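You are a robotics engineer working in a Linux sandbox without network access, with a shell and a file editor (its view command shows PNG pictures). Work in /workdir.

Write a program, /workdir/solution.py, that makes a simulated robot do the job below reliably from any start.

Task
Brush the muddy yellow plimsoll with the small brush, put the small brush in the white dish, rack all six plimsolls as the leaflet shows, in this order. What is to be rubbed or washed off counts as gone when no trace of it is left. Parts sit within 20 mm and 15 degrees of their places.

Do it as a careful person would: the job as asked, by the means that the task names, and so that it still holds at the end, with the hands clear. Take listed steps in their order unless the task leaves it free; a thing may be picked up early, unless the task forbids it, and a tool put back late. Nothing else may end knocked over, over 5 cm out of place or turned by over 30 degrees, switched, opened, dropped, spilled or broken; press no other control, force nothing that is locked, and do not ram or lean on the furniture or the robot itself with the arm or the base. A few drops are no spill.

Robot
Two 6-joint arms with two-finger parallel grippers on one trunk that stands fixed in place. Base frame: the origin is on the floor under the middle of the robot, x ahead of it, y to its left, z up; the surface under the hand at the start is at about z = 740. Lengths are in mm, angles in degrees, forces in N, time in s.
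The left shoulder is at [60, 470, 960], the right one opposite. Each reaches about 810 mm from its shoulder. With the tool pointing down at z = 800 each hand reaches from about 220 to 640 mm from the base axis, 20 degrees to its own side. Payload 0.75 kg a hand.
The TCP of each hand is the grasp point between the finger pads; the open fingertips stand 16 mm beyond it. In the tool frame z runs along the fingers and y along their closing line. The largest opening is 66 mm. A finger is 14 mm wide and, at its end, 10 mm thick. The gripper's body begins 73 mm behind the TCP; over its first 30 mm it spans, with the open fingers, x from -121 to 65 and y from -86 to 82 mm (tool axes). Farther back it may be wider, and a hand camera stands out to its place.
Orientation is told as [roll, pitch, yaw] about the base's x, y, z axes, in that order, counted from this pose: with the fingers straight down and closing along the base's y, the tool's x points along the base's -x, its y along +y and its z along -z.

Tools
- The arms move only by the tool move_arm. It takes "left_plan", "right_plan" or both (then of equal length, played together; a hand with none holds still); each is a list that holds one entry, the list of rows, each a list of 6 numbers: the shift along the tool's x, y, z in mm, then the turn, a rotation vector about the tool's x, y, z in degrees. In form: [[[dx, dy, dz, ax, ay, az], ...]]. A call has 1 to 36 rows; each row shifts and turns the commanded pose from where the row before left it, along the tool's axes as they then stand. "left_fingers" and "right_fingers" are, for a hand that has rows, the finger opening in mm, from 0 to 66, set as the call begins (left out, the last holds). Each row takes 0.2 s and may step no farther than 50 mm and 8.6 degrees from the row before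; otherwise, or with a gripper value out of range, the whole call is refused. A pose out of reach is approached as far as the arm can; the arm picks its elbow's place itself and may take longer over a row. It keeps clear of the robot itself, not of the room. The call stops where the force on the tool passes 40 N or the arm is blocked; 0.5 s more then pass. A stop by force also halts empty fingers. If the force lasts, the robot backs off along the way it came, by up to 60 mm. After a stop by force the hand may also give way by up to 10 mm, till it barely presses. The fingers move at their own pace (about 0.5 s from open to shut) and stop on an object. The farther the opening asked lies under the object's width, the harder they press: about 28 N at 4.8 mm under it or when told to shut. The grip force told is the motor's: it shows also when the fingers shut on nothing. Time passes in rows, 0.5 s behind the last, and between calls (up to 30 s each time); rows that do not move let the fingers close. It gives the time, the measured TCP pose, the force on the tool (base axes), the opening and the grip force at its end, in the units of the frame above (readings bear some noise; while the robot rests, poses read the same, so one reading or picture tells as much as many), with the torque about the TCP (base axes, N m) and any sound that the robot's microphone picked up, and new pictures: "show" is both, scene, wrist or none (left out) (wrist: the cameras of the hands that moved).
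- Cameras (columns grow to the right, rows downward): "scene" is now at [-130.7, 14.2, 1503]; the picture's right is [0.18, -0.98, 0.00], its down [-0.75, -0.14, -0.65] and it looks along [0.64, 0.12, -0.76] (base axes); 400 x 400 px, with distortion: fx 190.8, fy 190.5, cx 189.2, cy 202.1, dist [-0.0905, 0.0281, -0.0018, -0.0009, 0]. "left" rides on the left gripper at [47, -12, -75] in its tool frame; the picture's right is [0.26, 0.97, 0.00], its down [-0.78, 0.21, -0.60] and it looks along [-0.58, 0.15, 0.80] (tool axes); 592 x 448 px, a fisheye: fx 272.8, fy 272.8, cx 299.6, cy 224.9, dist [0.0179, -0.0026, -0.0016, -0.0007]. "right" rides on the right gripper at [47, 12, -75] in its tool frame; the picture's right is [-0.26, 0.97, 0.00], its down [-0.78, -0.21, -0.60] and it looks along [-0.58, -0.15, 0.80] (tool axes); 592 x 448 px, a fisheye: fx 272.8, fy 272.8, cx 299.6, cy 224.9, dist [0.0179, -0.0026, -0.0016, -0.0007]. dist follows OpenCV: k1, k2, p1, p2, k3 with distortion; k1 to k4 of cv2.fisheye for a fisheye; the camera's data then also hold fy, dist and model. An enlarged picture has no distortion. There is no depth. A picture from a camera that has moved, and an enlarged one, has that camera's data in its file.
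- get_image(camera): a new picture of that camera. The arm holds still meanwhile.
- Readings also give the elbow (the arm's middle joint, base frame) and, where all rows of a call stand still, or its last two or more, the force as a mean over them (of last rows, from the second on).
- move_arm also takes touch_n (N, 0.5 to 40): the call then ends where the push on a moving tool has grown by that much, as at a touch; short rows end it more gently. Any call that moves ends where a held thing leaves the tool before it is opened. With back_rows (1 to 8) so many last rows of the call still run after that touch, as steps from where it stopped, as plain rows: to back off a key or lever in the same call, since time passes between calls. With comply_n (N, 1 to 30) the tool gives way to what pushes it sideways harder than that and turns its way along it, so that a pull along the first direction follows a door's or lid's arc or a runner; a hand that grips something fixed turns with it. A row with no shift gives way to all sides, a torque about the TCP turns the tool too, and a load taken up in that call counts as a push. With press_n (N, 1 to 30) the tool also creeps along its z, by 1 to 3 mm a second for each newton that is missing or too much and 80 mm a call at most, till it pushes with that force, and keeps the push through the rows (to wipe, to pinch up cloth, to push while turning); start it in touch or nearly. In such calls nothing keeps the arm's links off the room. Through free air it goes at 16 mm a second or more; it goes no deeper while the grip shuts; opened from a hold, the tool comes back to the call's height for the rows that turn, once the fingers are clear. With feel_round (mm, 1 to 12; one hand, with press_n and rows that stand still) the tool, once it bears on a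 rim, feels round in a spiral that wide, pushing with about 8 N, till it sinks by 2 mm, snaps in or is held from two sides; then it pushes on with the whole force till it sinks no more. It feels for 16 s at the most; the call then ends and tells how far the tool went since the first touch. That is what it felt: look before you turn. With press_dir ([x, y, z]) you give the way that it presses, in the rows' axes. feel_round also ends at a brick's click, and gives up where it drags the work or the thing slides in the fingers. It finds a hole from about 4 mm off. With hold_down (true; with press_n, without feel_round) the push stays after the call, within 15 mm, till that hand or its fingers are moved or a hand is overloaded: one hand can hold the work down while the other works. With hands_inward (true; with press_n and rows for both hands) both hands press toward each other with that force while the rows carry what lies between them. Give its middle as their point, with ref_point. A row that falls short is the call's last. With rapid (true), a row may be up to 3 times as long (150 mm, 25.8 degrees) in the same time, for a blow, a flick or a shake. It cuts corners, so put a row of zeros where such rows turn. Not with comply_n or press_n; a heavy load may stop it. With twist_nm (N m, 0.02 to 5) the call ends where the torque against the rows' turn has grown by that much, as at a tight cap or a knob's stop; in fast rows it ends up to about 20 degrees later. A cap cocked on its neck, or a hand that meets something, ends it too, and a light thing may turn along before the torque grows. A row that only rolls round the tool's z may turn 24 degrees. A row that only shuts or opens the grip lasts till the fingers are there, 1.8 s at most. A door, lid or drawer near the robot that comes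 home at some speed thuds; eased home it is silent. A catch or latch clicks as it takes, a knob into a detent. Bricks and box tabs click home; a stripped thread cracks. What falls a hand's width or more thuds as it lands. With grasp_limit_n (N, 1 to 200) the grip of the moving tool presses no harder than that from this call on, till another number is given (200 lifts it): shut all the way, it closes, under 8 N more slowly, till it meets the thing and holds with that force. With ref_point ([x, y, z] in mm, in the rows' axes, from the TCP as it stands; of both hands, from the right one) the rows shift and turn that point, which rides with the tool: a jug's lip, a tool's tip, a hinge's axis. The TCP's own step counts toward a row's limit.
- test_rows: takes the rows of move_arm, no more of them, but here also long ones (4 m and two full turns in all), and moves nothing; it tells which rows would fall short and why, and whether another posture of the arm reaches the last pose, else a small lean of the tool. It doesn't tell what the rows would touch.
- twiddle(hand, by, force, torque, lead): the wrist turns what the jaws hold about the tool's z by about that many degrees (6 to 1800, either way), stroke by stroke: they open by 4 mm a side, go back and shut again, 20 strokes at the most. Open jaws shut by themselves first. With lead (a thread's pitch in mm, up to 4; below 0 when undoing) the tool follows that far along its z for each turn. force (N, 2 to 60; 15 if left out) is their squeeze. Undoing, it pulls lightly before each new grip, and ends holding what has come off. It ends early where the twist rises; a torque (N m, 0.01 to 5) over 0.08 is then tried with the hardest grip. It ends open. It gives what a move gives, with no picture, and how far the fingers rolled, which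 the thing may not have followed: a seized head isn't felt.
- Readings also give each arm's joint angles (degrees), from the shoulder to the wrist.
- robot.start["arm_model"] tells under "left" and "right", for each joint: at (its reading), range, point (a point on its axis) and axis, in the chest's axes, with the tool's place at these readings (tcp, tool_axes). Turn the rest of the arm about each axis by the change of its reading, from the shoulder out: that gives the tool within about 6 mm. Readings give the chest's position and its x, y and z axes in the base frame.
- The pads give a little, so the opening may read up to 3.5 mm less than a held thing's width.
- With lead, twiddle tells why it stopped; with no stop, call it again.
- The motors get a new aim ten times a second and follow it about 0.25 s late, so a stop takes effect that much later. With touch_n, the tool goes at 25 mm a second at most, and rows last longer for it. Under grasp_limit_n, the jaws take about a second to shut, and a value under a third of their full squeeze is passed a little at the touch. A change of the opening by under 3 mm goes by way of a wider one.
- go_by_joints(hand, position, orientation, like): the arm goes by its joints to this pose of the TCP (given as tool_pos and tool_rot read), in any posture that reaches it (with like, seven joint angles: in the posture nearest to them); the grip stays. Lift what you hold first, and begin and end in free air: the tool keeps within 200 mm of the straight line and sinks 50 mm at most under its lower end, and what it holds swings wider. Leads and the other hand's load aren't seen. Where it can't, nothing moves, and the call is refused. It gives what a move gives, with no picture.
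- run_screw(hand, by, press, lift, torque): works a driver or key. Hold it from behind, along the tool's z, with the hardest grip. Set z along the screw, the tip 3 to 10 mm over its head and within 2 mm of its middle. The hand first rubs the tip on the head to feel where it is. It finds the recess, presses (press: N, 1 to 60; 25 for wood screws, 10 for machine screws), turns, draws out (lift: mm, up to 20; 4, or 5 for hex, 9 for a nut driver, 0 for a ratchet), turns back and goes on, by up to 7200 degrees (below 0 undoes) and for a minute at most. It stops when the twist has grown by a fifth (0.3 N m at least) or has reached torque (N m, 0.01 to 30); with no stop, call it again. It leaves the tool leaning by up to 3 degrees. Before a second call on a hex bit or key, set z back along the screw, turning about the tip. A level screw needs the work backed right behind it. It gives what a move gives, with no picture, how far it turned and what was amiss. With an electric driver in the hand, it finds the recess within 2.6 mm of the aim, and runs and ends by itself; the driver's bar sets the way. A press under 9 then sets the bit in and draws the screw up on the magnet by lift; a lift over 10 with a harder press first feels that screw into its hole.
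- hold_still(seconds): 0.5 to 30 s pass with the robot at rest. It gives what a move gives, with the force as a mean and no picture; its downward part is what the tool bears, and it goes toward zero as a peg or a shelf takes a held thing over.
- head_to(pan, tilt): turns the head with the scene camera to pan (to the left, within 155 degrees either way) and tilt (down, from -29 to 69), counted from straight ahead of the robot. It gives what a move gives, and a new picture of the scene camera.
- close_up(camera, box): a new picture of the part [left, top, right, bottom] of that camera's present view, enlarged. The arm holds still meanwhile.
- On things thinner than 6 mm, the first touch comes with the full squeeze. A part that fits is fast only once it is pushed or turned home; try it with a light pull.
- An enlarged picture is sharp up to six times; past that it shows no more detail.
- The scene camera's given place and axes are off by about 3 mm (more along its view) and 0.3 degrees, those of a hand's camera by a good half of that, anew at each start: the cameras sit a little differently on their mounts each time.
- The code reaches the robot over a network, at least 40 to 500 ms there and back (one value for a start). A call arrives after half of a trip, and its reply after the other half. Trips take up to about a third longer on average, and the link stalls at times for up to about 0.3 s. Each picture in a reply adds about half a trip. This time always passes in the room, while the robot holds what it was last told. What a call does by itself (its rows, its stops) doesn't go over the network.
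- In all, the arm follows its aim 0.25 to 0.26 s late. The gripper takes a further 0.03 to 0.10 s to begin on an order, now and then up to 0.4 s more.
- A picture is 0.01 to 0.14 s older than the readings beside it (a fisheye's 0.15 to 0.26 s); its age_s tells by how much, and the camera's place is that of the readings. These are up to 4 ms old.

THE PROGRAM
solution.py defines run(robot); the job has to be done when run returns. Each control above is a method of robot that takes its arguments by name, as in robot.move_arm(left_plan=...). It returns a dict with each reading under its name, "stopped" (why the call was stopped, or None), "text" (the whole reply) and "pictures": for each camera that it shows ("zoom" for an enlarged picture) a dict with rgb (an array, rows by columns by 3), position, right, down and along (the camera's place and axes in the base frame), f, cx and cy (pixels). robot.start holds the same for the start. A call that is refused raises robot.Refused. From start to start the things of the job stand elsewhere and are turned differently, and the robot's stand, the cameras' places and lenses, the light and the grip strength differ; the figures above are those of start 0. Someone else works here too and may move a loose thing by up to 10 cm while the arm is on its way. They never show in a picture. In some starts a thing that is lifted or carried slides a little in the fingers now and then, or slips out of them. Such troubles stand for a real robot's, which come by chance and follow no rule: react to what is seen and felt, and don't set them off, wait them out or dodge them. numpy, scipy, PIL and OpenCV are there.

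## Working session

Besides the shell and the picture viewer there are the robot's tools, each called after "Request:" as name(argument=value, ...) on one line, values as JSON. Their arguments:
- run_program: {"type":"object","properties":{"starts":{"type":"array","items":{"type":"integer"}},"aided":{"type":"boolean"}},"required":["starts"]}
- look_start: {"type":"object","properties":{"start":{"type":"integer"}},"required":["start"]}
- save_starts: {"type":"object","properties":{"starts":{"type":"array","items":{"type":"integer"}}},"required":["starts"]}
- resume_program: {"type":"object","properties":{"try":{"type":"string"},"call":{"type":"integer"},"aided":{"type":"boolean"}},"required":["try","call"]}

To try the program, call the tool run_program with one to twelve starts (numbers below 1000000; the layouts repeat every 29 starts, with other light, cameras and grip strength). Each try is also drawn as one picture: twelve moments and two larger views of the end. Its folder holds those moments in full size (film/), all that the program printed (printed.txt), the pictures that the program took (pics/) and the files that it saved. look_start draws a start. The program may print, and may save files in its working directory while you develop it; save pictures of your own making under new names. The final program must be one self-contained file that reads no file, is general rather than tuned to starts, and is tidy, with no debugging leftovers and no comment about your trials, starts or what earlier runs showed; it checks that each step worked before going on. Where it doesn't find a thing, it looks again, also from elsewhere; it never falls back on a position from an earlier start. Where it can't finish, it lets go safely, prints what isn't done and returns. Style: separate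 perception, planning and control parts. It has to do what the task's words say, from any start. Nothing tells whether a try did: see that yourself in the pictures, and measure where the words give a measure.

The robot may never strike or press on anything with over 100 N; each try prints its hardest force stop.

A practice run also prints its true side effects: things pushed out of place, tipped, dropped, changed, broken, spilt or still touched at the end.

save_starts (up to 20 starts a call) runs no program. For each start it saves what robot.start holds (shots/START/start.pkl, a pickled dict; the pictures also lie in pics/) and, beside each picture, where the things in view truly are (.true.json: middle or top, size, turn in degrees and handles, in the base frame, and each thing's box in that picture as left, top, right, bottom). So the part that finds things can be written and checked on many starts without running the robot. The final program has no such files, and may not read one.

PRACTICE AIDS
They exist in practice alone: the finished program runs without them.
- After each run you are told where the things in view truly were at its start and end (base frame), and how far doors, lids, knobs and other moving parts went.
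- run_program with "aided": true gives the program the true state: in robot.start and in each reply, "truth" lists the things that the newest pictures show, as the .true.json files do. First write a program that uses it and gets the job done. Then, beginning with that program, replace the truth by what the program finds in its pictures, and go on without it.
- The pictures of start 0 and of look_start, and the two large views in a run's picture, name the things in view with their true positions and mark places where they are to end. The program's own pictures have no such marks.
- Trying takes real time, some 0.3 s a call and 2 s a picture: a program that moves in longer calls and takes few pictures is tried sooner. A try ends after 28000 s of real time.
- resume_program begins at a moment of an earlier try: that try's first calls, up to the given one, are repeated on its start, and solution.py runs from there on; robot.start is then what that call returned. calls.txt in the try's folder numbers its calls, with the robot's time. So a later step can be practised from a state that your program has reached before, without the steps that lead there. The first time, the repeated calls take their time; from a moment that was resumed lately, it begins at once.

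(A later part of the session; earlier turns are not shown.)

```bash
cd /workdir; cat src/p4a_planning.py
```

```text
# =============================================================================
# Planning: grasps, places and paths
# =============================================================================

JOINT_LOW = np.array([-170, -90, 30, -130, 18, -170])
JOINT_HIGH = np.array([170, 66, 160, 130, 120, 170])
LEANS = (0, 10, -10, 20, -20, 30, -30, 40, -40)
HOVER = 70.0
DETOUR = 3.0        # the cost of setting a thing down on the way
HARDLY = 14.0       # the cost above which a thing that is in the hand is rather taken anew
STROKE = 16.0       # how far the brush goes to either side
SLOPE = 11.0        # of the brush's face, down towards the toe
PLAY = 16.0         # by how much the fingers are wider than what they come down on
PARKED = {"left": shift(250, 600, 1080) @ POINTING_DOWN, "right": shift(250, -560, 1080) @ POINTING_DOWN}


def raised(pose, height):
    return shift(z=height) @ pose


def hand_points(opening):
    return np.vstack([finger_points(opening), BODY_SKIN])


OPEN_HAND = hand_points(FULLY_OPEN)


def grasps_of(shape, leans=LEANS):
    """(cost, tool pose in the thing's frame): across its width, leaning along its length."""
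    grasps = [(cost + (lean / 25) ** 2, shift(*point) @ turn(Y, lean) @ turn(Z, flip) @ POINTING_DOWN)
              for cost, point in shape.holds for lean in leans for flip in (0, 180)]
    return [(cost, grasp) for cost, grasp in grasps
            if min(solid.distance(carry(grasp, BODY_SKIN)).min() for solid in shape.solids) > 6]


class Obstacles:
    """A snapshot of placed solids above the table."""

    def __init__(self, parts):
        self.parts = [(inverse(pose), solid) for pose, solid in parts]
        corners = [carry(pose, solid.corners) for pose, solid in parts]
        self.low = np.array([c.min(0) for c in corners]).reshape(-1, 3)
        self.high = np.array([c.max(0) for c in corners]).reshape(-1, 3)

    def distance(self, pose, points, enough=30.0):
        """The least distance of the placed points from any solid, up to what is enough."""
        points = carry(pose, points)
        low, high, least = self.low - enough, self.high + enough, enough
        for k in np.flatnonzero(((low < points.max(0)) & (high > points.min(0))).all(1)):
            back, solid = self.parts[k]
            near = points[((points > low[k]) & (points < high[k])).all(1)]
            least = solid.distance(carry(back, near)).min(initial=least)
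        return least

    def clearance(self, pose, points, enough=30.0):
        """The same, and from the table, whose level is known better."""
        return min(self.distance(pose, points, enough), 2 * ((points @ pose[Z, :3]).min() + pose[Z, 3] - TABLE_Z))


@dataclass
class Place:
    """A pose for a thing, in the frame of the thing that it goes on or into."""
    base: str
    pose: np.ndarray
    cost: float = 0.0
    contact: float = None   # for brushing: where along its length the brush bears, amid its strokes

    def where(self, world):
        return world.pose(self.base) @ self.pose


@dataclass
class Leg:
    """One hand takes a thing, with the tool at `grasp` in the thing's frame, to a goal or to a stop on the way."""
    hand: str
    grasp: np.ndarray
    place: Place
    cost: float
    final: bool = True


class Planner:
    def __init__(self, world):
        self.world = world
        self.setbacks = []      # (hand, tool pose) where something has gone wrong

    def solids(self, but=()):
        return self.world.solids([name for name in self.world.things if name not in but]) + [(np.eye(4), STAND)]

    def obstacles(self, but=(), arm=None):
        return Obstacles(self.solids(but) + (self.world.arm_solids(arm) if arm else []))

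    def reach(self, hand, tool):
        """The joint readings for a tool pose, or None where the arm would be near a limit or its stand."""
        joints = self.world.joints_for(hand, tool)
        if joints is None or (joints < JOINT_LOW).any() or (joints > JOINT_HIGH).any():
            return None
        if STAND.distance(tool[:3, 3]) < 200 and STAND.distance(carry(tool_at(hand, joints), OPEN_HAND)).min() < 4:
            return None
        return joints

    # ---- grasps

    def strain(self, hand, tool):
        """A cost for being at a pose and above it: for a stretched arm, and for setbacks there."""
        low = self.reach(hand, tool)
        high = None if low is None else self.reach(hand, raised(tool, HOVER))
        if high is None or abs(high - low).max() > 45:
            return np.inf
        stretch = sum(np.interp(q[2], (30, 50), (1, 0)) + np.interp(q[4], (18, 35), (1, 0)) for q in (low, high)) / 2
        return stretch + sum(1.5 for who, pose in self.setbacks if who == hand
                             and np.linalg.norm((pose - tool)[:2, 3]) < 25 and gap(pose, tool)[1] < 12)

    @staticmethod
    def tightness(tool, points, obstacles):
        """A cost for coming down to a pose with open fingers; infinite where the hand would touch."""
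        room = 12.0
        for height in (0, 20, 40):
            room = obstacles.clearance(raised(tool, height), points, room)
            if room <= 2:
                return np.inf
        return ((12 - room) / 4) ** 2

    def options(self, name):
        """(cost, hand, grasp) for each way to hold a thing; the first is the present one, if it is held."""
        thing = self.world.things[name]
        present = [(0, thing.hand, inverse(self.world.grip(name)))] if thing.hand else []
        return present + [(cost, hand, grasp) for cost, grasp in grasps_of(thing.shape) for hand in HANDS]

    def holding(self, name, options, poses, obstacles, spent=0, limit=np.inf, wary=1):
        """What each option has cost so far, plus having the thing at some poses; infinite past a limit."""
        points = hand_points(self.world.things[name].shape.width + PLAY)
        costs = spent + np.array([cost / 2 for cost, _, _ in options])
        for k, (_, hand, grasp) in enumerate(options):
            if costs[k] < limit:
                costs[k] += wary * max(self.strain(hand, pose @ grasp) for pose in poses)
            if costs[k] < limit:
                costs[k] += max(self.tightness(pose @ grasp, points, obstacles) for pose in poses)
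        return np.where(costs < limit, costs, np.inf)

    def taking(self, name, options):
        """The cost of each option with the thing where it is."""
        if self.world.things[name].hand:
            return np.r_[0, np.full(len(options) - 1, np.inf)]
        return self.holding(name, options, [self.world.pose(name)], self.obstacles([name]))

    def leaving(self, name, options, place, spent=0, limit=np.inf):
        """What each option has cost so far, plus having the thing at a place."""
        obstacles = self.obstacles([name] if place.base == "rack" else [name, place.base])
        pose, spent = place.where(self.world), spent + place.cost
        if place.contact is None:
            return self.holding(name, options, [pose], obstacles, spent, limit)
        levers = np.array([grasp[X, 3] - place.contact for _, _, grasp in options])
        ends = [pose @ shift(x=end) for end in (-STROKE, STROKE)]
        return self.holding(name, options, ends, obstacles, spent + (levers / 12) ** 2, limit, wary=3)

    def straight_leg(self, name, options, spent, goals, limit=np.inf):
        """The cheapest leg that ends at one of the goals; its hand is None if none costs less than a limit."""
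        best = Leg(None, None, None, limit)
        for goal in sorted(goals, key=lambda goal: goal.cost):
            costs = self.leaving(name, options, goal, spent, best.cost)
            if costs.min() < best.cost:
                best = Leg(*options[np.argmin(costs)][1:], goal, costs.min())
        return best

    def next_leg(self, name, goals):
        """The first leg of the cheapest way to one of the goals: straight there, or by way of a stop."""
        options = self.options(name)
        taking = self.taking(name, options)
        best = self.straight_leg(name, options, taking, goals)
        if best.cost < (HARDLY if self.world.things[name].hand else taking.min() + DETOUR + 1):
            return best
        easiest = self.straight_leg(name, options, 0, goals).cost
        ending = np.min([self.leaving(name, options, goal, 0, easiest + 4) for goal in goals] or [np.inf], axis=0)
        for stop in self.free_places(name):
            if best.cost <= taking.min() + easiest + DETOUR + 2 * stop.cost + 1:
                break
            second = self.leaving(name, options, stop, ending + DETOUR, best.cost - taking.min()).min()
            costs = self.leaving(name, options, stop, taking + second, best.cost)
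            if costs.min() < best.cost:
                best = Leg(*options[np.argmin(costs)][1:], stop, costs.min(), final=False)
        return best

    # ---- free places

    def free_places(self, name, on_rack=True):
        """Roomy places between the arms, on the table or on the rack, the best first."""
        shape, rack, ground = self.world.things[name].shape, self.world.pose("rack"), self.world.ground
        obstacles, places = self.obstacles([name]), []
        for x, y, yaw in grid(np.arange(200, 600, 25), np.arange(-200, 201, 25), np.arange(-180, 180, 22.5)):
            pose = flat(x, y, TABLE_Z, yaw)
            if ground.distance(carry(pose, shape.skin)).max() < 0:
                room = min(obstacles.distance(raised(pose, height), shape.skin, 28) for height in (0, 40))
                if room > 12:
                    places.append(Place("rack", inverse(rack) @ pose, (28 - room) / 28 + abs(y) / 400))
        beside = self.obstacles([name, "rack"])
        for y, yaw, flip in grid(np.arange(-200, 201, 25), (-40, -20, 0, 20, 40), (0, 180)):
            pose = flat(0, y, RACK.TOP, yaw + flip)
            if on_rack and name in PLIMSOLLS and abs((rack @ pose)[Y, 3]) < 120 and beside.distance(rack @ pose, shape.skin) > 20:
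                places.append(Place("rack", pose, 1 + abs(yaw) / 80))
        return sorted(places, key=lambda place: place.cost)

    # ---- paths

    def lifted(self, hand, tool, height, drawn_in):
        """Joints for the tool at least so high and drawn in towards the shoulder, further if need be."""
        inward = unit((SHOULDER[hand][:3, 3] - tool[:3, 3]) * (1, 1, 0))
        for far in np.arange(drawn_in, drawn_in + 160, 20):
            joints = self.reach(hand, shift(*inward * far) @ raised(tool, max(0, height - tool[Z, 3])))
            if joints is not None:
                return joints
        return None

    def line(self, hand, goals):
        """Joint waypoints that take the tool straight from pose to pose."""
        path = []
        for start, goal in zip([self.world.tool(hand), *goals], goals):
            far, turned = gap(start, goal)
            parts = np.linspace(0, 1, int(max(far / 10, turned / 4)) + 2)[1:]
            path += [self.world.joints_for(hand, blend(start, goal, part)) for part in parts]
        if any(joints is None for joints in path):
            raise Trouble(f"the {hand} hand can't reach that far")
        return path

    def bulk(self, hand, opening):
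        """Points on a hand and its load, in the tool's frame."""
        held = self.world.held_by(hand)
        load = [carry(self.world.grip(held), self.world.things[held].shape.skin)] if held else []
        return np.vstack([hand_points(opening), *load])

    def way_up(self, hand, but=()):
        """The nearest pose that the hand and its load can slide to and rise from; None if there is none."""
        tool, points = self.world.tool(hand), self.bulk(hand, self.world.stances[hand].opening)
        obstacles = self.obstacles([self.world.held_by(hand), *but])
        snug = min(obstacles.distance(tool, points), 2) - 2
        offsets = np.unique(np.r_[-24:25:6, -132:133:12])
        for x, y, yaw in sorted(grid(offsets, offsets, np.arange(-80, 81, 20)), key=np.linalg.norm):
            aside = nudge(tool, np.array([x, y, 0, 0, 0, yaw]))
            parts = np.linspace(0, 1, int(np.linalg.norm((x, y, yaw)) / 5) + 2)[1:]
            if (all(obstacles.distance(raised(aside, height), points, 4) > 2 for height in (24, 8, 16, 34, 46, 60))
                    and np.isfinite(self.strain(hand, aside))
                    and all(obstacles.distance(blend(tool, aside, part), points, 4) > snug for part in parts)):
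                return aside
        return None

    def route(self, hand, goal, opening):
        """Joint waypoints that take the hand and its load to a pose, clear of everything."""
        world = self.world
        start, first, last = world.tool(hand), world.stances[hand].joints, self.reach(hand, goal)
        if last is None:
            raise Trouble(f"the {hand} hand can't reach that far")
        points, obstacles = self.bulk(hand, opening), self.obstacles([world.held_by(hand)], other(hand))
        ends = [(tool[:3, 3], obstacles.clearance(tool, points) - 3) for tool in (start, goal)]

        def spare(path):
            least = np.inf
            for a, b in zip([first] + path, path):
                for joints in np.linspace(a, b, int((abs(b - a) / (2, 2, 2, 5, 4, 6)).max()) + 2)[1:]:
                    tool = world.tool_for(hand, joints)
                    needed = min(22, *(room + np.linalg.norm(tool[:3, 3] - end) / 8 for end, room in ends))
                    least = min(least, obstacles.clearance(tool, points) - needed)
                    if least < -12:
                        return least
            return least

        paths = [[last]]
        for drawn_in, height in itertools.product((0, 70, 150), (870, 910, 950, 1000, 1060)):
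            out, back = (self.lifted(hand, tool, height, drawn_in) for tool in (start, goal))
            paths += [[joints for joints in via if joints is not None] + [last] for via in ([out], [back], [out, back])]
        best, most = None, -12
        for path in paths:
            room = spare(path)
            if room >= 0:
                return path
            if room > most:
                best, most = path, room
        if best is None:
            raise Trouble(f"no clear path was found for the {hand} hand")
        return best

    # ---- looking

    def lookouts(self, hand, point):
        """Tool poses from which the hand's camera sees a point, each from another side."""
        towards = (point - SHOULDER[hand][:3, 3]) * (1, 1, 0)
        bearing = np.degrees(np.arctan2(towards[Y], towards[X]))
        spot = SHOULDER[hand][:3, 3] + unit(towards) * np.clip(np.linalg.norm(towards) - 60, 300, 500)
        return [flat(spot[X], spot[Y], height, bearing + yaw) @ POINTING_DOWN
                for height, yaw in ((960, 0), (925, 50), (925, -50))]

    def viewpoint(self, hand, name):
        """A tool pose near the present one from which the camera looks past the hand's load at a shoe's toe."""
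        world, held = self.world, self.world.held_by(hand)
        tool, shoe, best = world.tool(hand), world.pose(name), (np.inf, None)
        toe, rest = carry(shoe, oval(30, 32, 25, 12) + (55, 0, 0)), carry(shoe, oval(62, 24, 30, 12) - (12, 0, 0))
        own = (finger_solids(np.eye(4), world.stances[hand].opening)
               + [(world.grip(held), solid) for solid in world.things[held].shape.solids])
        others = world.solids(set(world.things) - {name, held})
        for x, y, height in grid(np.arange(-120, 121, 20), np.arange(-120, 121, 20), (105, 135)):
            pose = shift(x, y, TABLE_Z + height - tool[Z, 3]) @ tool
            camera = pose @ world.mounts[hand]
            sight = unit(toe.mean(0) - camera[:3, 3])
            cost = 2 + sight[Z] - sight @ camera[:3, Z] + np.hypot(x, y) / 1000
            if cost < best[0] and self.reach(hand, pose) is not None:
                points = np.vstack([toe, rest])
                hidden = unit(points - camera[:3, 3]) @ camera[:3, Z] < 0.66
                for place, solid in others + [(pose @ place, solid) for place, solid in own]:
                    hidden |= solid.hides(carry(inverse(place), camera[:3, 3]), carry(inverse(place), points))
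                if not hidden[:len(toe)].any() and cost + hidden.mean() < best[0]:
                    best = cost + hidden.mean(), pose
        if best[1] is None:
            raise Trouble(f"the {hand} camera can't get a clear view of the {name}")
        return best[1]

    def out_of_the_way(self, hand):
        """Where a hand waits: parked if it is empty, else over its own end of the table with its load level."""
        if not self.world.held_by(hand):
            return PARKED[hand]
        tool, ends = self.world.tool(hand), self.world.ground.corners[:, Y]
        spot = np.array([310, np.clip(-400 * MIRROR[hand], ends.min() + 30, ends.max() - 30), TABLE_Z + 140])
        for yaw in sorted(range(-180, 180, 30), key=abs):
            pose = nudge(tool, np.r_[spot - tool[:3, 3], 0, 0, yaw])
            if self.reach(hand, pose) is not None:
                return pose
        return tool

    # ---- brushing

    def brushing_places(self, name, askews=(0, 14, -14, 28, -28)):
        """Places for the brush across a shoe's toe, where its strokes stay clear of all else.

        Strokes along the shoe would shove it away, and a hold far from the contact lets the brush swing.
        """
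        shoe, obstacles = self.world.things[name].shape, self.obstacles([name, "brush"])
        tilt = turn(Y, SLOPE)
        height = ((shoe.toe[shoe.toe[:, X] > 34] - shoe.TOE_MIDDLE) @ tilt[:3, Z]).max()
        places = [Place(name, shift(*shoe.TOE_MIDDLE) @ tilt @ flat(0, 0, height, across + askew) @ shift(x=-contact),
                        (askew / 14) ** 2 + (contact / 24) ** 2, contact)
                  for across, askew, contact in grid((90, -90), askews, (0, 12, -12, 24, -24))]
        return [place for place in places
                if all(obstacles.clearance(place.where(self.world) @ shift(end, 0, -3), BRUSH.skin) > 6
                       for end in (-STROKE, STROKE))]

    def brushing_stop(self, name):
        """A place on the table where a shoe is so much easier to brush that it pays to move it; else None."""
        holds, options = self.options("brush"), self.options(name)
        taking, lifting = self.taking("brush", holds), self.taking(name, options)
        taker = holds[np.argmin(taking)][1]
        taking = np.minimum(taking, [taking.min() + DETOUR * (1.5 if hand == taker else 2.5) for _, hand, _ in holds])
        best, least = None, self.straight_leg("brush", holds, taking, self.brushing_places(name)).cost - DETOUR
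        for stop in self.free_places(name, on_rack=False):
            if least <= taking.min() + lifting.min() + stop.cost + 1.5:
                break
            moving = self.leaving(name, options, stop, lifting, least - taking.min()).min()
            if np.isfinite(moving):
                with self.world.supposing(name, stop.where(self.world)):
                    leg = self.straight_leg("brush", holds, taking + moving, self.brushing_places(name, [0]), least)
                if leg.hand:
                    best, least = stop, leg.cost
        return best


class Brushing:
    """Sets how hard to brush: as lightly as will do, since a hard stroke shoves the shoe along."""

    def __init__(self):
        self.depth, self.mud, self.touches, self.clean_looks = 3.5, None, 0, 0

    def note(self, mud, shoved):
        """Take in what a touch of the brush has done."""
        if shoved > 12:
            self.depth = max(self.depth - 1, 2)
        elif mud > 1 and self.mud - mud < 0.5:
            self.depth = min(self.depth + 1.5, 11)
        self.mud, self.touches = mud, self.touches + 1
        self.clean_looks = self.clean_looks + 1 if mud < 1 else 0

    def done(self):
        """Two more touches follow the first clean look, for traces too faint to be seen."""
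        return self.clean_looks >= 3
```

```bash
cd /workdir; cat src/p4b_pushing.py
```

```text
# =============================================================================
# Planning: pushing a thing to where the fingers have room to take it
# =============================================================================

class Chart:
    """Distances to the obstacles on a lattice round a spot on the table, to try many positions at once."""

    CELL, SPAN, MARGIN, LEVELS, FAR, ARM = 2.0, 66, 110, 130, 14.0, 590.0

    def __init__(self, frame, parts):
        self.frame = frame
        across = np.arange(-self.SPAN - self.MARGIN, self.SPAN + self.MARGIN + 1, dtype=np.float32) * self.CELL
        axes = across, across, np.arange(self.LEVELS, dtype=np.float32) * self.CELL
        field = np.full([len(axis) for axis in axes], self.FAR, np.float32)
        for pose, solid in parts:
            corners = carry(inverse(frame) @ pose, solid.corners)
            cut = tuple(slice(*np.searchsorted(axis, (low - self.FAR, high + self.FAR)))
                        for axis, low, high in zip(axes, corners.min(0), corners.max(0)))
            x, y, z = np.ix_(*(axis[part] for axis, part in zip(axes, cut)))
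            faces = (solid.faces @ inverse(pose) @ frame).astype(np.float32)
            field[cut] = np.minimum(field[cut], reduce(np.maximum, (a * x + b * y + d + c * z for a, b, c, d in faces)))
        self.field = np.ascontiguousarray(np.moveaxis(field.clip(-self.FAR) * 4, 2, 0).round(), np.int8)
        self.from_above = np.minimum.accumulate(self.field[::-1])[::-1]
        self.stations = np.stack(np.meshgrid(*[across[self.MARGIN:-self.MARGIN]] * 2, [0], indexing="ij"), -1)[:, :, 0]

    def room(self, points, field, every=1):
        """The clearance of the points, when shifted to each station, or to every few."""
        x, y, z = np.round(points / self.CELL).astype(int).T
        inside = (np.maximum(abs(x), abs(y)) <= self.MARGIN) & (z < self.LEVELS)
        windows = sliding_window_view(field, self.stations.shape[:2], axis=(1, 2))[..., ::every, ::every]
        return windows[z[inside].clip(0), x[inside] + self.MARGIN, y[inside] + self.MARGIN].min(0) / np.float32(4)

    def spare_reach(self, tool, every=1):
        """By how much the nearer arm is long enough for a tool pose, when shifted to each station."""
        wrist = carry(raised(tool, HOVER / 2), (0, 0, -WRIST_TO_TCP))
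        shoulders = carry(inverse(self.frame), [SHOULDER[hand][:3, 3] for hand in HANDS]) - wrist
        x, y = self.stations[::every, :1, X], self.stations[:1, ::every, Y]
        return self.ARM - np.sqrt(np.minimum(*((x - a) ** 2 + (y - b) ** 2 + c ** 2 for a, b, c in shoulders)))

    def cells(self, xy):
        return tuple(np.clip(np.round(xy / self.CELL).astype(int) + self.SPAN, 0, 2 * self.SPAN).T)


@dataclass
class Push:
    """The tool comes down at `start` and goes straight to `end`; the thing should then be at `outcome`."""
    hand: str
    opening: float
    start: np.ndarray
    end: np.ndarray
    outcome: np.ndarray


class PushPlanner:
    """Tries thousands of straight fingertip pushes in a model of sliding, a few pushes ahead.

    A state is the thing's x, y and turn (radians) in the chart's frame; points of the plane are complex.
    """

    TURNS, STEP, STEPS, TOUCH_Z, FRICTION = 48, 3.0, 28, 31.0, 0.7
    LOST = 400.0

    def __init__(self, planner, name):
        world = planner.world
        self.planner, self.name, self.shape = planner, name, world.things[name].shape
        self.random = np.random.default_rng(len(planner.setbacks))
        frame = flat(*world.pose(name)[:2, 3], TABLE_Z, yaw_of(world.pose("rack")))
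        self.chart = Chart(frame, planner.solids([name]))
        self.state = np.array([0, 0, np.radians(yaw_of(inverse(frame) @ world.pose(name)))])
        self.sides = compass(24) @ (1, 1j)
        self.bounds = (self.shape.skin[:, :2] @ compass(24).T).max(0)
        self.gyration = 0.75 * self.bounds.max()
        self.map_attitudes()
        self.map_prospects(world.ground)

    def map_attitudes(self):
        """Ways to hold the hand: where each can be, and the outlines of its fingers at the thing's height."""
        self.attitudes, tips, rooms = [], [], []
        leans = [(X, 0)] + list(itertools.product((X, Y), (-45, -30, -15, 15, 30, 45)))
        for (axis, lean), yaw, opening, low in itertools.product(leans, (0, 90, 180, 270), (0, 20, 57), (6, 18)):
            tool = turn(axis, lean) @ turn(Z, yaw) @ POINTING_DOWN
            tool = raised(tool, low - carry(tool, finger_points(opening))[:, Z].min())
            points, fingers = carry(tool, hand_points(opening)), np.split(carry(tool, finger_points(opening)), 2)
            grazes = any(abs(finger[:, Z].min() - self.TOUCH_Z) < 7 for finger in fingers)
            within = self.chart.spare_reach(tool) > 0
            if within.any() and not grazes and carry(tool, BODY_SKIN)[:, Z].min() > 52:
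                self.attitudes.append((tool, opening, abs(lean) / 15))
                rooms.append([np.where(within, self.chart.room(points, field), 0)
                              for field in (self.chart.from_above, self.chart.field)])
                lows = [finger[finger[:, Z] < self.TOUCH_Z, :2] for finger in fingers]
                tips.append([low[np.argmax(low @ compass(8).T, 0)] @ (1, 1j) if len(low) else np.full(8, 1e4 + 0j)
                             for low in lows])
        self.tips, (self.room_above, self.room_beside) = np.array(tips), np.moveaxis(rooms, 1, 0)

    def map_prospects(self, ground):
        """For each state: the thing's clearance, and how far it would have to slide to be taken with ease."""
        chart, points = self.chart, hand_points(self.shape.width + PLAY)
        on_table = ground.distance(carry(chart.frame, chart.stations)) < 15
        on_table[[0, -1]] = on_table[:, [0, -1]] = False
        grasps, fits, prospects = grasps_of(self.shape, (0, -25, 25)), [], []
        for yaw in np.arange(self.TURNS) * 360 / self.TURNS:
            fits.append(np.where(on_table, chart.room(carry(turn(Z, yaw), self.shape.skin), chart.field), -chart.FAR))
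            prospect = self.LOST
            for cost, grasp in grasps:
                tool = turn(Z, yaw) @ grasp
                room, spare = chart.room(carry(tool, points), chart.from_above, 3), chart.spare_reach(tool, 3)
                effort = 3 * (cost + chart.FAR - room) + np.maximum(30 - spare, 0) / 3
                prospect = np.minimum(prospect, np.where((spare > 0) & (room > 4), effort, self.LOST))
            prospects.append(prospect)
        self.fits = np.array(fits)
        free = ndimage.maximum_filter(self.fits, (1, 3, 3))[:, ::3, ::3] > -1
        steps = (np.moveaxis(np.indices((3, 3, 3)), 0, -1) - 1) * (2 * np.pi * self.gyration / self.TURNS, 6, 6)
        prospect = np.array(prospects)
        for _ in range(40):
            prospect = ndimage.grey_erosion(np.where(free, prospect, self.LOST),
                                            structure=-np.linalg.norm(steps, axis=-1), mode="wrap")
        self.prospect = ndimage.gaussian_filter(np.minimum(prospect, ndimage.minimum_filter(prospect, 5) + 30), 0.8,
                                                mode="wrap")

    def look_up(self, at, angle):
        """The clearance and the prospect of states."""
        turns, cells = angle * self.TURNS / (2 * np.pi), self.chart.cells(np.c_[at.real, at.imag])
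        return (self.fits[(np.round(turns).astype(int) % self.TURNS, *cells)],
                ndimage.map_coordinates(self.prospect, [turns, *np.divide(cells, 3)], order=1, mode="grid-wrap"))

    def nearest(self, tips):
        """Of each row of points in the thing's frame, the one nearest to it: point, distance, outward normal."""
        heights = (tips[..., None] * self.sides.conj()).real - self.bounds
        rows, first = np.arange(len(tips)), heights.max(-1).argmin(-1)
        return tips[rows, first], heights[rows, first].max(-1), self.sides[heights[rows, first].argmax(-1)]

    def sample(self, state, count=5000):
        """Pushes that begin just clear of the thing: attitude, start, direction, and the gap at the start."""
        at, spin = state[X] + 1j * state[Y], np.exp(1j * state[2])
        around = (self.random.uniform(-1, 1, (100 * count, 2)) * (self.bounds[[0, 6]] + 55)) @ (1, 1j)
        start = np.round((at + spin * around) / self.chart.CELL) * self.chart.CELL
        attitude = self.random.integers(len(self.attitudes), size=len(start))
        room = self.room_above[(attitude, *self.chart.cells(np.c_[start.real, start.imag]))]
        keep = np.flatnonzero((room > 2) & (np.maximum(abs(start.real), abs(start.imag)) < 130))
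        keep = keep[np.argsort(self.random.random(len(keep)) * room[keep])][:12 * count]
        attitude, start = attitude[keep], start[keep]
        _, clear, outward = self.nearest((self.tips[attitude].reshape(-1, 16) + start[:, None] - at) / spin)
        bearing = np.angle(-outward * spin) + self.random.uniform(-0.9, 0.9, len(start))
        way = np.exp(1j * np.round(bearing / (np.pi / 8)) * np.pi / 8)
        keep = np.flatnonzero((clear > 2) & (clear < 9))[:count]
        return attitude[keep], start[keep], way[keep], clear[keep]

    def yielding(self, tips, way):
        """How a thing shifts and turns, in its own frame, to get out of the way of a finger."""
        point, clear, outward = self.nearest(tips)
        lever, inward = 1j * point, -outward
        force = (way - lever * (way * lever.conj()).real / (self.gyration ** 2 + abs(lever) ** 2)) / inward
        force = inward * (1 + 1j * np.clip(force.imag / np.maximum(force.real, 1e-3), -self.FRICTION, self.FRICTION))
        spin = (force * lever.conj()).real / self.gyration ** 2
        amount = np.maximum(-clear, 0) / np.maximum(((force + lever * spin) / inward).real, 0.4)
        return force * amount, spin * amount

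    def outcomes(self, state):
        """Rows of: cost, prospect, the state reached, attitude, and the hand's first and last x and y."""
        attitude, start, way, clear = self.sample(state)
        at, angle = np.full(len(start), state[X] + 1j * state[Y]), np.full(len(start), state[2])
        room = self.room_above[(attitude, *self.chart.cells(np.c_[start.real, start.imag]))]
        risk = np.array([cost for _, _, cost in self.attitudes])[attitude] + 2 * np.maximum(6 - clear, 0)
        least, alive, rows = np.minimum(self.look_up(at, angle)[0] - 1, 0.5), np.ones(len(start), bool), []
        for length in self.STEP * np.arange(1, self.STEPS + 1):
            hand = start + way * length
            for finger in (0, 1):
                spin = np.exp(1j * angle)
                moved, turned = self.yielding((self.tips[attitude, finger] + (hand - at)[:, None]) / spin[:, None],
                                              way / spin)
                at, angle = at + moved * spin, angle + turned
            room = np.minimum(room, self.room_beside[(attitude, *self.chart.cells(np.c_[hand.real, hand.imag]))])
            fits, prospect = self.look_up(at, angle)
            alive &= (room > 2) & (fits > least) & (np.maximum(abs(hand.real), abs(hand.imag)) < 130)
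            swing = abs(angle - state[2]) * self.gyration
            cost = 4 + risk + 2.5 * np.maximum(7 - room, 0) + length / 12 + swing / 6
            rows.append(np.c_[cost, prospect, at.real, at.imag, angle, attitude, start.real, start.imag,
                              hand.real, hand.imag][alive & (abs(at - state[X] - 1j * state[Y]) + swing > 10)])
        return np.vstack(rows)

    def push_for(self, row):
        """The Push that a row of outcomes stands for, or None if no arm can make it."""
        frame, (tool, opening, _) = self.chart.frame, self.attitudes[int(row[5])]
        start, end = frame @ shift(*row[6:8]) @ tool, frame @ shift(*row[8:10]) @ tool
        strain, hand = min((self.planner.strain(hand, start) + self.planner.strain(hand, end), hand) for hand in HANDS)
        outcome = frame @ flat(*row[2:4], 0, np.degrees(row[4]))
        return Push(hand, opening, start, end, outcome) if np.isfinite(strain) else None

    def verify(self, push, prospect):
        """A prospect, made worse if the arms can't in fact take the thing after that push."""
        planner, name, doubt = self.planner, self.name, 24
        if prospect < doubt:
            cost = planner.holding(name, planner.options(name), [push.outcome], planner.obstacles([name])).min()
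            return np.clip(4 * cost, prospect, doubt)
        return prospect

    def plan(self, depth=3, breadth=6):
        """The first push of the most promising series."""
        beam, best = [(0.0, self.state, None)], (np.inf, None)
        for _ in range(depth):
            ahead = []
            for spent, state, first in beam:
                rows, kept = self.outcomes(state), []
                for row in rows[np.argsort(rows[:, 0] / 3 + rows[:, 1])][:4000]:
                    differs = all(np.linalg.norm((row[2:5] - k) * (1, 1, self.gyration)) > 14 for k in kept)
                    push = self.push_for(row) if differs and len(kept) < breadth else None
                    if push:
                        kept.append(row[2:5])
                        ahead.append((spent + row[0], row[2:5], first or push, self.verify(push, row[1])))
            ahead.sort(key=lambda node: node[0] / 3 + node[3])
            if ahead and ahead[0][0] / 3 + ahead[0][3] < best[0]:
                best = ahead[0][0] / 3 + ahead[0][3], ahead[0][2]
            if not ahead or ahead[0][3] < 12:
                break
            beam = [node[:3] for node in ahead[:breadth]]
        return best[1]
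```

```bash
cd /workdir; cat src/p5_control.py
```

```text
# =============================================================================
# Control: the arms
# =============================================================================

BRISK, CAREFUL, SCRUBBING, CREEPING = 35.0, 14.0, 10.0, 5.0      # mm a row
MOST_ROWS, STILL = 36, [0.0] * 6


def between(a, b):
    """Joint angles in small steps from a, exclusive, to b."""
    return np.linspace(a, b, int(abs(b - a).max() / 0.5) + 2)[1:]


class Arm:
    """Turns joint paths into rows, leading each joint by the lag that its friction causes."""

    def __init__(self, hand):
        self.hand, self.opening, self.opening_sent = hand, FULLY_OPEN, None
        self.learnt = np.zeros((2, 6))

    def lag(self, joints):
        """Command less reading when running forwards and backwards; the shoulder's grows with the reach."""
        reach = np.hypot(*(tool_at(self.hand, joints) - SHOULDER[self.hand])[:2, 3]) / 500
        return self.learnt + [[0.1, 0.35 - 0.7 * reach, 0.15, 0.2, 0.2, 0.2],
                              [-0.1, -0.25 - 1.55 * reach, -0.7, -0.2, -0.25, -0.2]]

    def rest_at(self, stance):
        """Take the command to be where the arm stands, as it is after a stop."""
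        self.aim, self.aimed, self.run = stance.tool, stance.joints, np.zeros(6)

    def rows(self, stance, path, pace):
        """Rows along the waypoints, of at most `pace` mm each and slowing down at the end."""
        aims, lead, self.run = [self.aimed], self.aimed - stance.joints, np.zeros(6)
        way = np.zeros(6)
        for a, b in zip([stance.joints] + path, path):
            self.run = np.where(self.run * (b - a) < 0, 0, self.run) + b - a
            way = np.where(abs(self.run) > 0.15, np.sign(self.run), way)
            aims += list(between(a, b) + np.select([way > 0, way < 0], self.lag(b), lead))
        fine = [self.aim] + [tool_at(self.hand, joints) for a, b in zip(aims, aims[1:]) for joints in between(a, b)]
        steps = np.array([gap(a, b) for a, b in zip(fine, fine[1:])])
        done = np.r_[0, np.cumsum(np.maximum(steps[:, 0] / pace, steps[:, 1] / min(7.5, pace / 3)))]
        sizes = np.r_[0.5, np.ones(max(0, int(done[-1]))), 0.5, 0.2]
        rows = []
        for place in np.interp(np.cumsum(sizes) / sizes.sum() * done[-1], done, np.arange(len(fine))):
            k = min(int(place), len(fine) - 2)
            aim = blend(fine[k], fine[k + 1], place - k)
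            rows.append(step_between(self.aim, aim).tolist())
            self.aim = aim
        self.aimed = aims[-1]
        return rows

    def learn(self, stance):
        """Joints that have just run some way show their lag in that direction."""
        surplus = self.aimed - stance.joints - self.lag(stance.joints)
        self.learnt = np.clip(self.learnt + np.array([self.run > 0.8, self.run < -0.8]) * surplus / 2, -0.7, 0.7)


class Motion:
    """Moves the hands and keeps the world's record of how they stand."""

    def __init__(self, robot, world, planner):
        self.robot, self.world, self.planner = robot, world, planner
        self.arms = {hand: Arm(hand) for hand in HANDS}
        for hand, arm in self.arms.items():
            # Sending the arm to where it stands makes its commanded pose known.
            arm.rest_at(Stance(robot.start, hand))
            self.note(robot.go_by_joints(hand=hand, position=list(robot.start[f"{hand}_tool_pos"]),
                                         orientation=list(robot.start[f"{hand}_tool_rot"]),
                                         like=list(robot.start[f"{hand}_joint angles"])))

    def note(self, reply):
        self.world.stances = {hand: Stance(reply, hand) for hand in HANDS}

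    def send(self, hand, rows, **options):
        arm = self.arms[hand]
        for first in range(0, len(rows), MOST_ROWS):
            orders = {f"{hand}_plan": [rows[first:first + MOST_ROWS]]}
            if arm.opening != arm.opening_sent:
                orders[f"{hand}_fingers"] = arm.opening_sent = float(arm.opening)
            reply = self.robot.move_arm(**orders, **options)
            self.note(reply)
            if reply["stopped"] or "out of reach" in reply["text"]:
                arm.rest_at(self.world.stances[hand])
                raise Trouble(f"the {hand} arm stopped: {reply['stopped'] or 'out of reach'}")
        return reply

    def follow(self, hand, path, pace, free=True):
        """Go along joint waypoints; only moves through free air tell the joints' lag."""
        arm = self.arms[hand]
        self.send(hand, arm.rows(self.world.stances[hand], path, pace) + [STILL] * 2)
        if free:
            arm.learn(self.world.stances[hand])

    def travel(self, hand, tool):
        self.follow(hand, self.planner.route(hand, tool, self.arms[hand].opening), BRISK)

    def slide(self, hand, tool, pace=CAREFUL, free=True):
        self.follow(hand, self.planner.line(hand, [tool]), pace, free)

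    def settle(self, hand, tool, pace=CAREFUL):
        """Go straight to a pose, and correct once if the hand is not there."""
        for _ in range(2):
            self.slide(hand, tool, pace)
            miss = gap(self.world.tool(hand), tool)[0]
            if miss > 12:
                raise Trouble(f"the {hand} hand is held up {miss:.0f} mm short of its aim")
            if miss < 3.5:
                return

    def fingers(self, hand, opening):
        self.arms[hand].opening = opening
        self.send(hand, [STILL] * 4)
        return self.world.stances[hand].opening

    def rise(self, hand, but=()):
        """Draw the hand and its load up, sliding out first from under whatever is above them."""
        aside = self.planner.way_up(hand, but)
        if aside is None and self.world.held_by(hand):
            raise Trouble(f"the {self.world.held_by(hand)} can't be lifted from where it is")
        if aside is not None and max(gap(aside, self.world.tool(hand))) > 1:
            self.slide(hand, raised(aside, 1), CREEPING, free=False)
        self.slide(hand, raised(self.world.tool(hand), HOVER))

    def park(self, hand):
        pose = self.planner.out_of_the_way(hand)
        if gap(self.world.tool(hand), pose)[0] > 40:
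            self.travel(hand, pose)


# =============================================================================
# Control: the cameras
# =============================================================================

SHAPES = {"rack": RACK, "leaflet": LEAFLET, "dish": DISH, **PLIMSOLLS, "brush": BRUSH}
WORK_AREA = grid((170, 760), (-520, 720), [TABLE_Z])


class Lookout:
    """Takes pictures and keeps the world up to date with them."""

    def __init__(self, robot, world, planner, motion):
        self.robot, self.world, self.planner, self.motion = robot, world, planner, motion
        self.head = View("scene", robot.start["pictures"]["scene"], world.stances)
        for hand in HANDS:
            camera = View(hand, robot.start["pictures"][hand], world.stances).pose
            world.mounts[hand] = inverse(pose_read(robot.start, hand)) @ camera

    def from_hand(self, hand):
        return self.world.view(hand, self.motion.send(hand, [STILL], show="wrist")["pictures"][hand])

    def zoom(self, whole, points, least):
        """An enlarged square of a camera's picture around the points, at least so many pixels wide."""
        pixels = whole.pixels(carry(inverse(self.world.camera(whole)), points))
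        size = np.array(whole.rgb.shape[1::-1])
        side = min(max(least, np.ptp(pixels, axis=0).max()), size.min())
        corner = np.clip((pixels.min(0) + pixels.max(0) - side) / 2, 0, size - side)
        reply = self.robot.close_up(camera=whole.camera, box=[int(v) for v in (*corner, *(corner + side))])
        return self.world.view(whole.camera, reply["pictures"]["zoom"])

    def close_view(self, point, taken):
        """The sharpest picture of a place from the head; one already taken, if it is well inside that."""
        for view in taken:
            pixel = view.pixels(carry(inverse(self.world.camera(view)), point))
            if abs(pixel / view.rgb.shape[1::-1] - 0.5).max() < 0.24:
                return view
        taken.append(self.zoom(self.head, [point], 66))
        return taken[-1]

    def missing(self):
        return [name for name in SHAPES if name not in self.world.things]

    def rests(self, name):
        """The ways in which a thing may be lying."""
        levels = [TABLE_Z] + ([TABLE_Z + RACK.TOP] if name in (*PLIMSOLLS, "brush") else [])
        return [shift(z=level) for level in levels]

    def find_from_head(self, name, overview, taken):
        world, shape, rests = self.world, SHAPES[name], self.rests(name)
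        if shape in (RACK, LEAFLET):
            return world.search(overview, name, shape, rests, 0.5)
        tried = []
        for rest in rests:
            for guess in world.guesses(overview, shape, rest, 6):
                if world.vacant(name, shape, guess):
                    view = self.close_view(guess[:3, 3], taken)
                    if view not in tried and world.search(view, name, shape, rests, 0.76):
                        return True
                    tried.append(view)
        return False

    def survey(self):
        """From the head: forget what is gone from its place, and seek all that isn't known."""
        world, taken = self.world, []
        for name in [name for name, thing in world.things.items() if thing.shape not in (RACK, LEAFLET)]:
            if not world.things[name].hand:
                world.loosen(name, World.NUDGED)
                if world.observe(self.close_view(world.pose(name)[:3, 3], taken)).lacks(name):
                    world.forget(name)
        if self.missing():
            overview, seen = self.zoom(self.head, WORK_AREA, 100), len(taken)
            for name in self.missing():
                self.find_from_head(name, overview, taken)
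            for view in taken[seen:]:
                world.observe(view)

    def seek_in(self, view):
        """Seek all that is missing in a hand's picture."""
        for name in self.missing():
            if name != "leaflet":
                self.world.search(view, name, SHAPES[name], self.rests(name), 0.76)
        return not set(self.missing()) - {"leaflet"}

    def roam(self, hands):
        """Seek what is missing with the hands' cameras: where it last was, then along the rack."""
        world = self.world
        spots = [world.last_seen[name] for name in self.missing() if name in world.last_seen]
        spots += list(carry(world.pose("rack"), grid((0, -170), (-220, 220, 0, -400, 400), [0])))
        for spot in spots:
            hand = min(hands, key=lambda hand: np.linalg.norm(SHOULDER[hand][:3, 3] - spot))
            self.motion.park(other(hand))
            for tool in self.planner.lookouts(hand, spot):
                self.motion.travel(hand, tool)
                view = self.from_hand(hand)
                world.observe(view)
                if self.seek_in(view):
                    return
        raise Trouble("not found: the " + " and the ".join(self.missing()))

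    def calibrate(self, hand):
        """Learn an arm's errors, by looking from three sides at the shoes nearest to it."""
        spots = sorted((self.world.pose(name)[:3, 3] for name in PLIMSOLLS if name in self.world.things),
                       key=lambda spot: np.linalg.norm(spot - SHOULDER[hand][:3, 3]))
        known = 0
        for tool in self.planner.lookouts(hand, np.mean(spots[:3] or [self.world.pose("rack")[:3, 3]], axis=0)):
            self.motion.travel(hand, tool)
            view = self.from_hand(hand)
            known += bool(self.world.observe(view) if known else self.world.calibrate(view))
        if known < 2:
            raise Trouble(f"the {hand} camera's pictures don't match the head's")

    def check(self, hand, name, needed=True):
        """Look with the hand: a thing, and those near the hand, have to be where they are thought to be."""
        world, view = self.world, self.from_hand(hand)
        fit = world.follow(view, name)
        if world.things[name].hand and fit.share(name) < 0.4:
            raise Trouble(f"the {name} can't be made out in the {hand} hand")
        gone = [key for key, thing in world.things.items() if thing.shape not in (RACK, LEAFLET) and not thing.hand
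                and (not fit.shows(key) if key == name and needed else
                     fit.lacks(key) and np.linalg.norm((world.pose(key) - world.tool(hand))[:2, 3]) < 150)]
        if gone:
            for key in gone:
                world.forget(key)
            self.seek_in(view)
            raise Trouble("not where it was: the " + " and the ".join(gone))
        return view

    def muddy_shoe(self):
        """The yellow plimsoll whose toe is the browner, as seen from the head."""
        def mud(name):
            view = self.close_view(self.world.pose(name)[:3, 3], [])
            self.world.observe(view)
            return self.world.mud(view, name)

        return max((name for name, shoe in PLIMSOLLS.items() if shoe.colour == "yellow"), key=mud)

    def mud(self, hand, name):
        """Find where a shoe has got to, and how much mud the hand's camera sees on its toe."""
        world = self.world
        for _ in range(3):
            expected = world.pose(name)
            self.motion.travel(hand, self.planner.viewpoint(hand, name))
            whole = self.check(hand, name)
            close = self.zoom(whole, carry(world.pose(name), grid((5, 90), (-40, 40), [27])), 75)
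            if world.observe(close).shows(name) and toe_shift(expected, world.pose(name)) < 10:
                return world.mud(close, name)
        raise Trouble(f"the toe of the {name} can't be made out")


# =============================================================================
# Control: pushing, taking, brushing and leaving
# =============================================================================

class Handling:
    def __init__(self, world, planner, motion, lookout):
        self.world, self.planner, self.motion, self.lookout = world, planner, motion, lookout

    def push(self, name, push):
        """Come down beside a thing, push it, and see where it has got to."""
        world, motion, hand, before = self.world, self.motion, push.hand, self.world.pose(name)
        motion.arms[hand].opening = push.opening
        motion.travel(hand, raised(push.start, HOVER))
        world.loosen(name, World.NUDGED)
        for height in (48, 0):
            self.lookout.check(hand, name, needed=False)
            if max(gap(before, world.pose(name))) > 4:
                return
            motion.settle(hand, raised(push.start, height))
        motion.slide(hand, push.end, CREEPING, free=False)
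        world.put(name, SHAPES[name], push.outcome, World.UNKNOWN)
        motion.slide(hand, blend(push.end, push.start, min(1, 5 / gap(push.end, push.start)[0])), CREEPING, free=False)
        motion.rise(hand, [name])
        world.forget(name)
        motion.fingers(hand, FULLY_OPEN)
        if not self.lookout.seek_in(self.lookout.from_hand(hand)):
            self.lookout.roam([hand])

    def pick(self, hand, name, grasp):
        """Come down on a thing, looking on the way, shut the fingers on it and lift it."""
        world, motion, shape, before = self.world, self.motion, SHAPES[name], self.world.pose(name)
        motion.arms[hand].opening = shape.width + PLAY
        motion.travel(hand, raised(before @ grasp, HOVER))
        world.loosen(name, World.NUDGED)
        for height in (38, 0):
            self.lookout.check(hand, name)
            if max(gap(before, world.pose(name))) > 8:
                raise Trouble(f"the {name} lies otherwise than was thought")
            motion.settle(hand, raised(world.pose(name) @ grasp, height))
        pose, width = world.pose(name), motion.fingers(hand, 0)
        if abs(width - shape.width) > 9:
            raise Trouble(f"the fingers shut to {width:.0f} mm on the {name}")
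        world.put(name, shape, inverse(world.tool(hand)) @ pose, World.IN_HAND, hand)
        motion.rise(hand)
        self.lookout.check(hand, name)

    def tool_for(self, name, place):
        return place.where(self.world) @ inverse(self.world.grip(name))

    def lower(self, hand, name, place, heights):
        """Bring a held thing over a place and down by stages, looking before each."""
        for height in heights:
            self.lookout.check(hand, name)
            self.motion.settle(hand, raised(self.tool_for(name, place), height))

    def let_go(self, hand):
        """Open the fingers a little and draw them up."""
        world, name = self.world, self.world.held_by(hand)
        pose = world.pose(name)
        self.motion.fingers(hand, min(FULLY_OPEN, world.stances[hand].opening + 12))
        world.put(name, SHAPES[name], flat(*pose[:3, 3], yaw_of(pose)), World.LET_GO)
        self.motion.rise(hand, [name])

    def place(self, hand, name, place):
        self.motion.travel(hand, raised(self.tool_for(name, place), HOVER))
        self.lower(hand, name, place, (30, 7))
        self.motion.slide(hand, raised(self.tool_for(name, place), -1), CREEPING, free=False)
        self.let_go(hand)
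        self.lookout.check(hand, name)

    def scrub(self, hand, place, depth):
        """Bear on a place with the bristles and go to and fro; the soft joints turn depth into force."""
        self.motion.travel(hand, raised(self.tool_for("brush", place), 40))
        self.lower(hand, "brush", place, [12])
        tool, along = raised(self.tool_for("brush", place), -depth), place.where(self.world)[:3, X] * STROKE
        self.motion.slide(hand, tool, CREEPING, free=False)
        self.world.loosen(place.base, World.SHOVED)
        strokes = [shift(*along * side) @ tool for side in (1, -1) * 3 + (0,)]
        self.motion.follow(hand, self.planner.line(hand, strokes), SCRUBBING, free=False)
        self.motion.slide(hand, raised(tool, depth + 40))

    def withdraw(self, hand):
        """After trouble: note what has left the hand, free the fingers, and get clear of the table."""
        world, name, opening = self.world, self.world.held_by(hand), self.world.stances[hand].opening
        if name and opening < 15:
            print(f"the {name} has slipped out of the {hand} hand")
            world.forget(name)
        if not world.held_by(hand) and self.motion.arms[hand].opening < opening - 3:
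            self.motion.fingers(hand, min(FULLY_OPEN, opening + 12))
        if self.planner.obstacles([world.held_by(hand)]).clearance(world.tool(hand), self.planner.bulk(hand, opening)) < 20:
            self.motion.rise(hand)

    def set_aside(self, hand):
        """Put what the hand holds down in the first free place that it reaches."""
        name = self.world.held_by(hand)
        for place in self.planner.free_places(name) if name else ():
            if np.isfinite(self.planner.leaving(name, self.planner.options(name)[:1], place)[0]):
                return self.place(hand, name, place)
        if name:
            self.let_go(hand)
```

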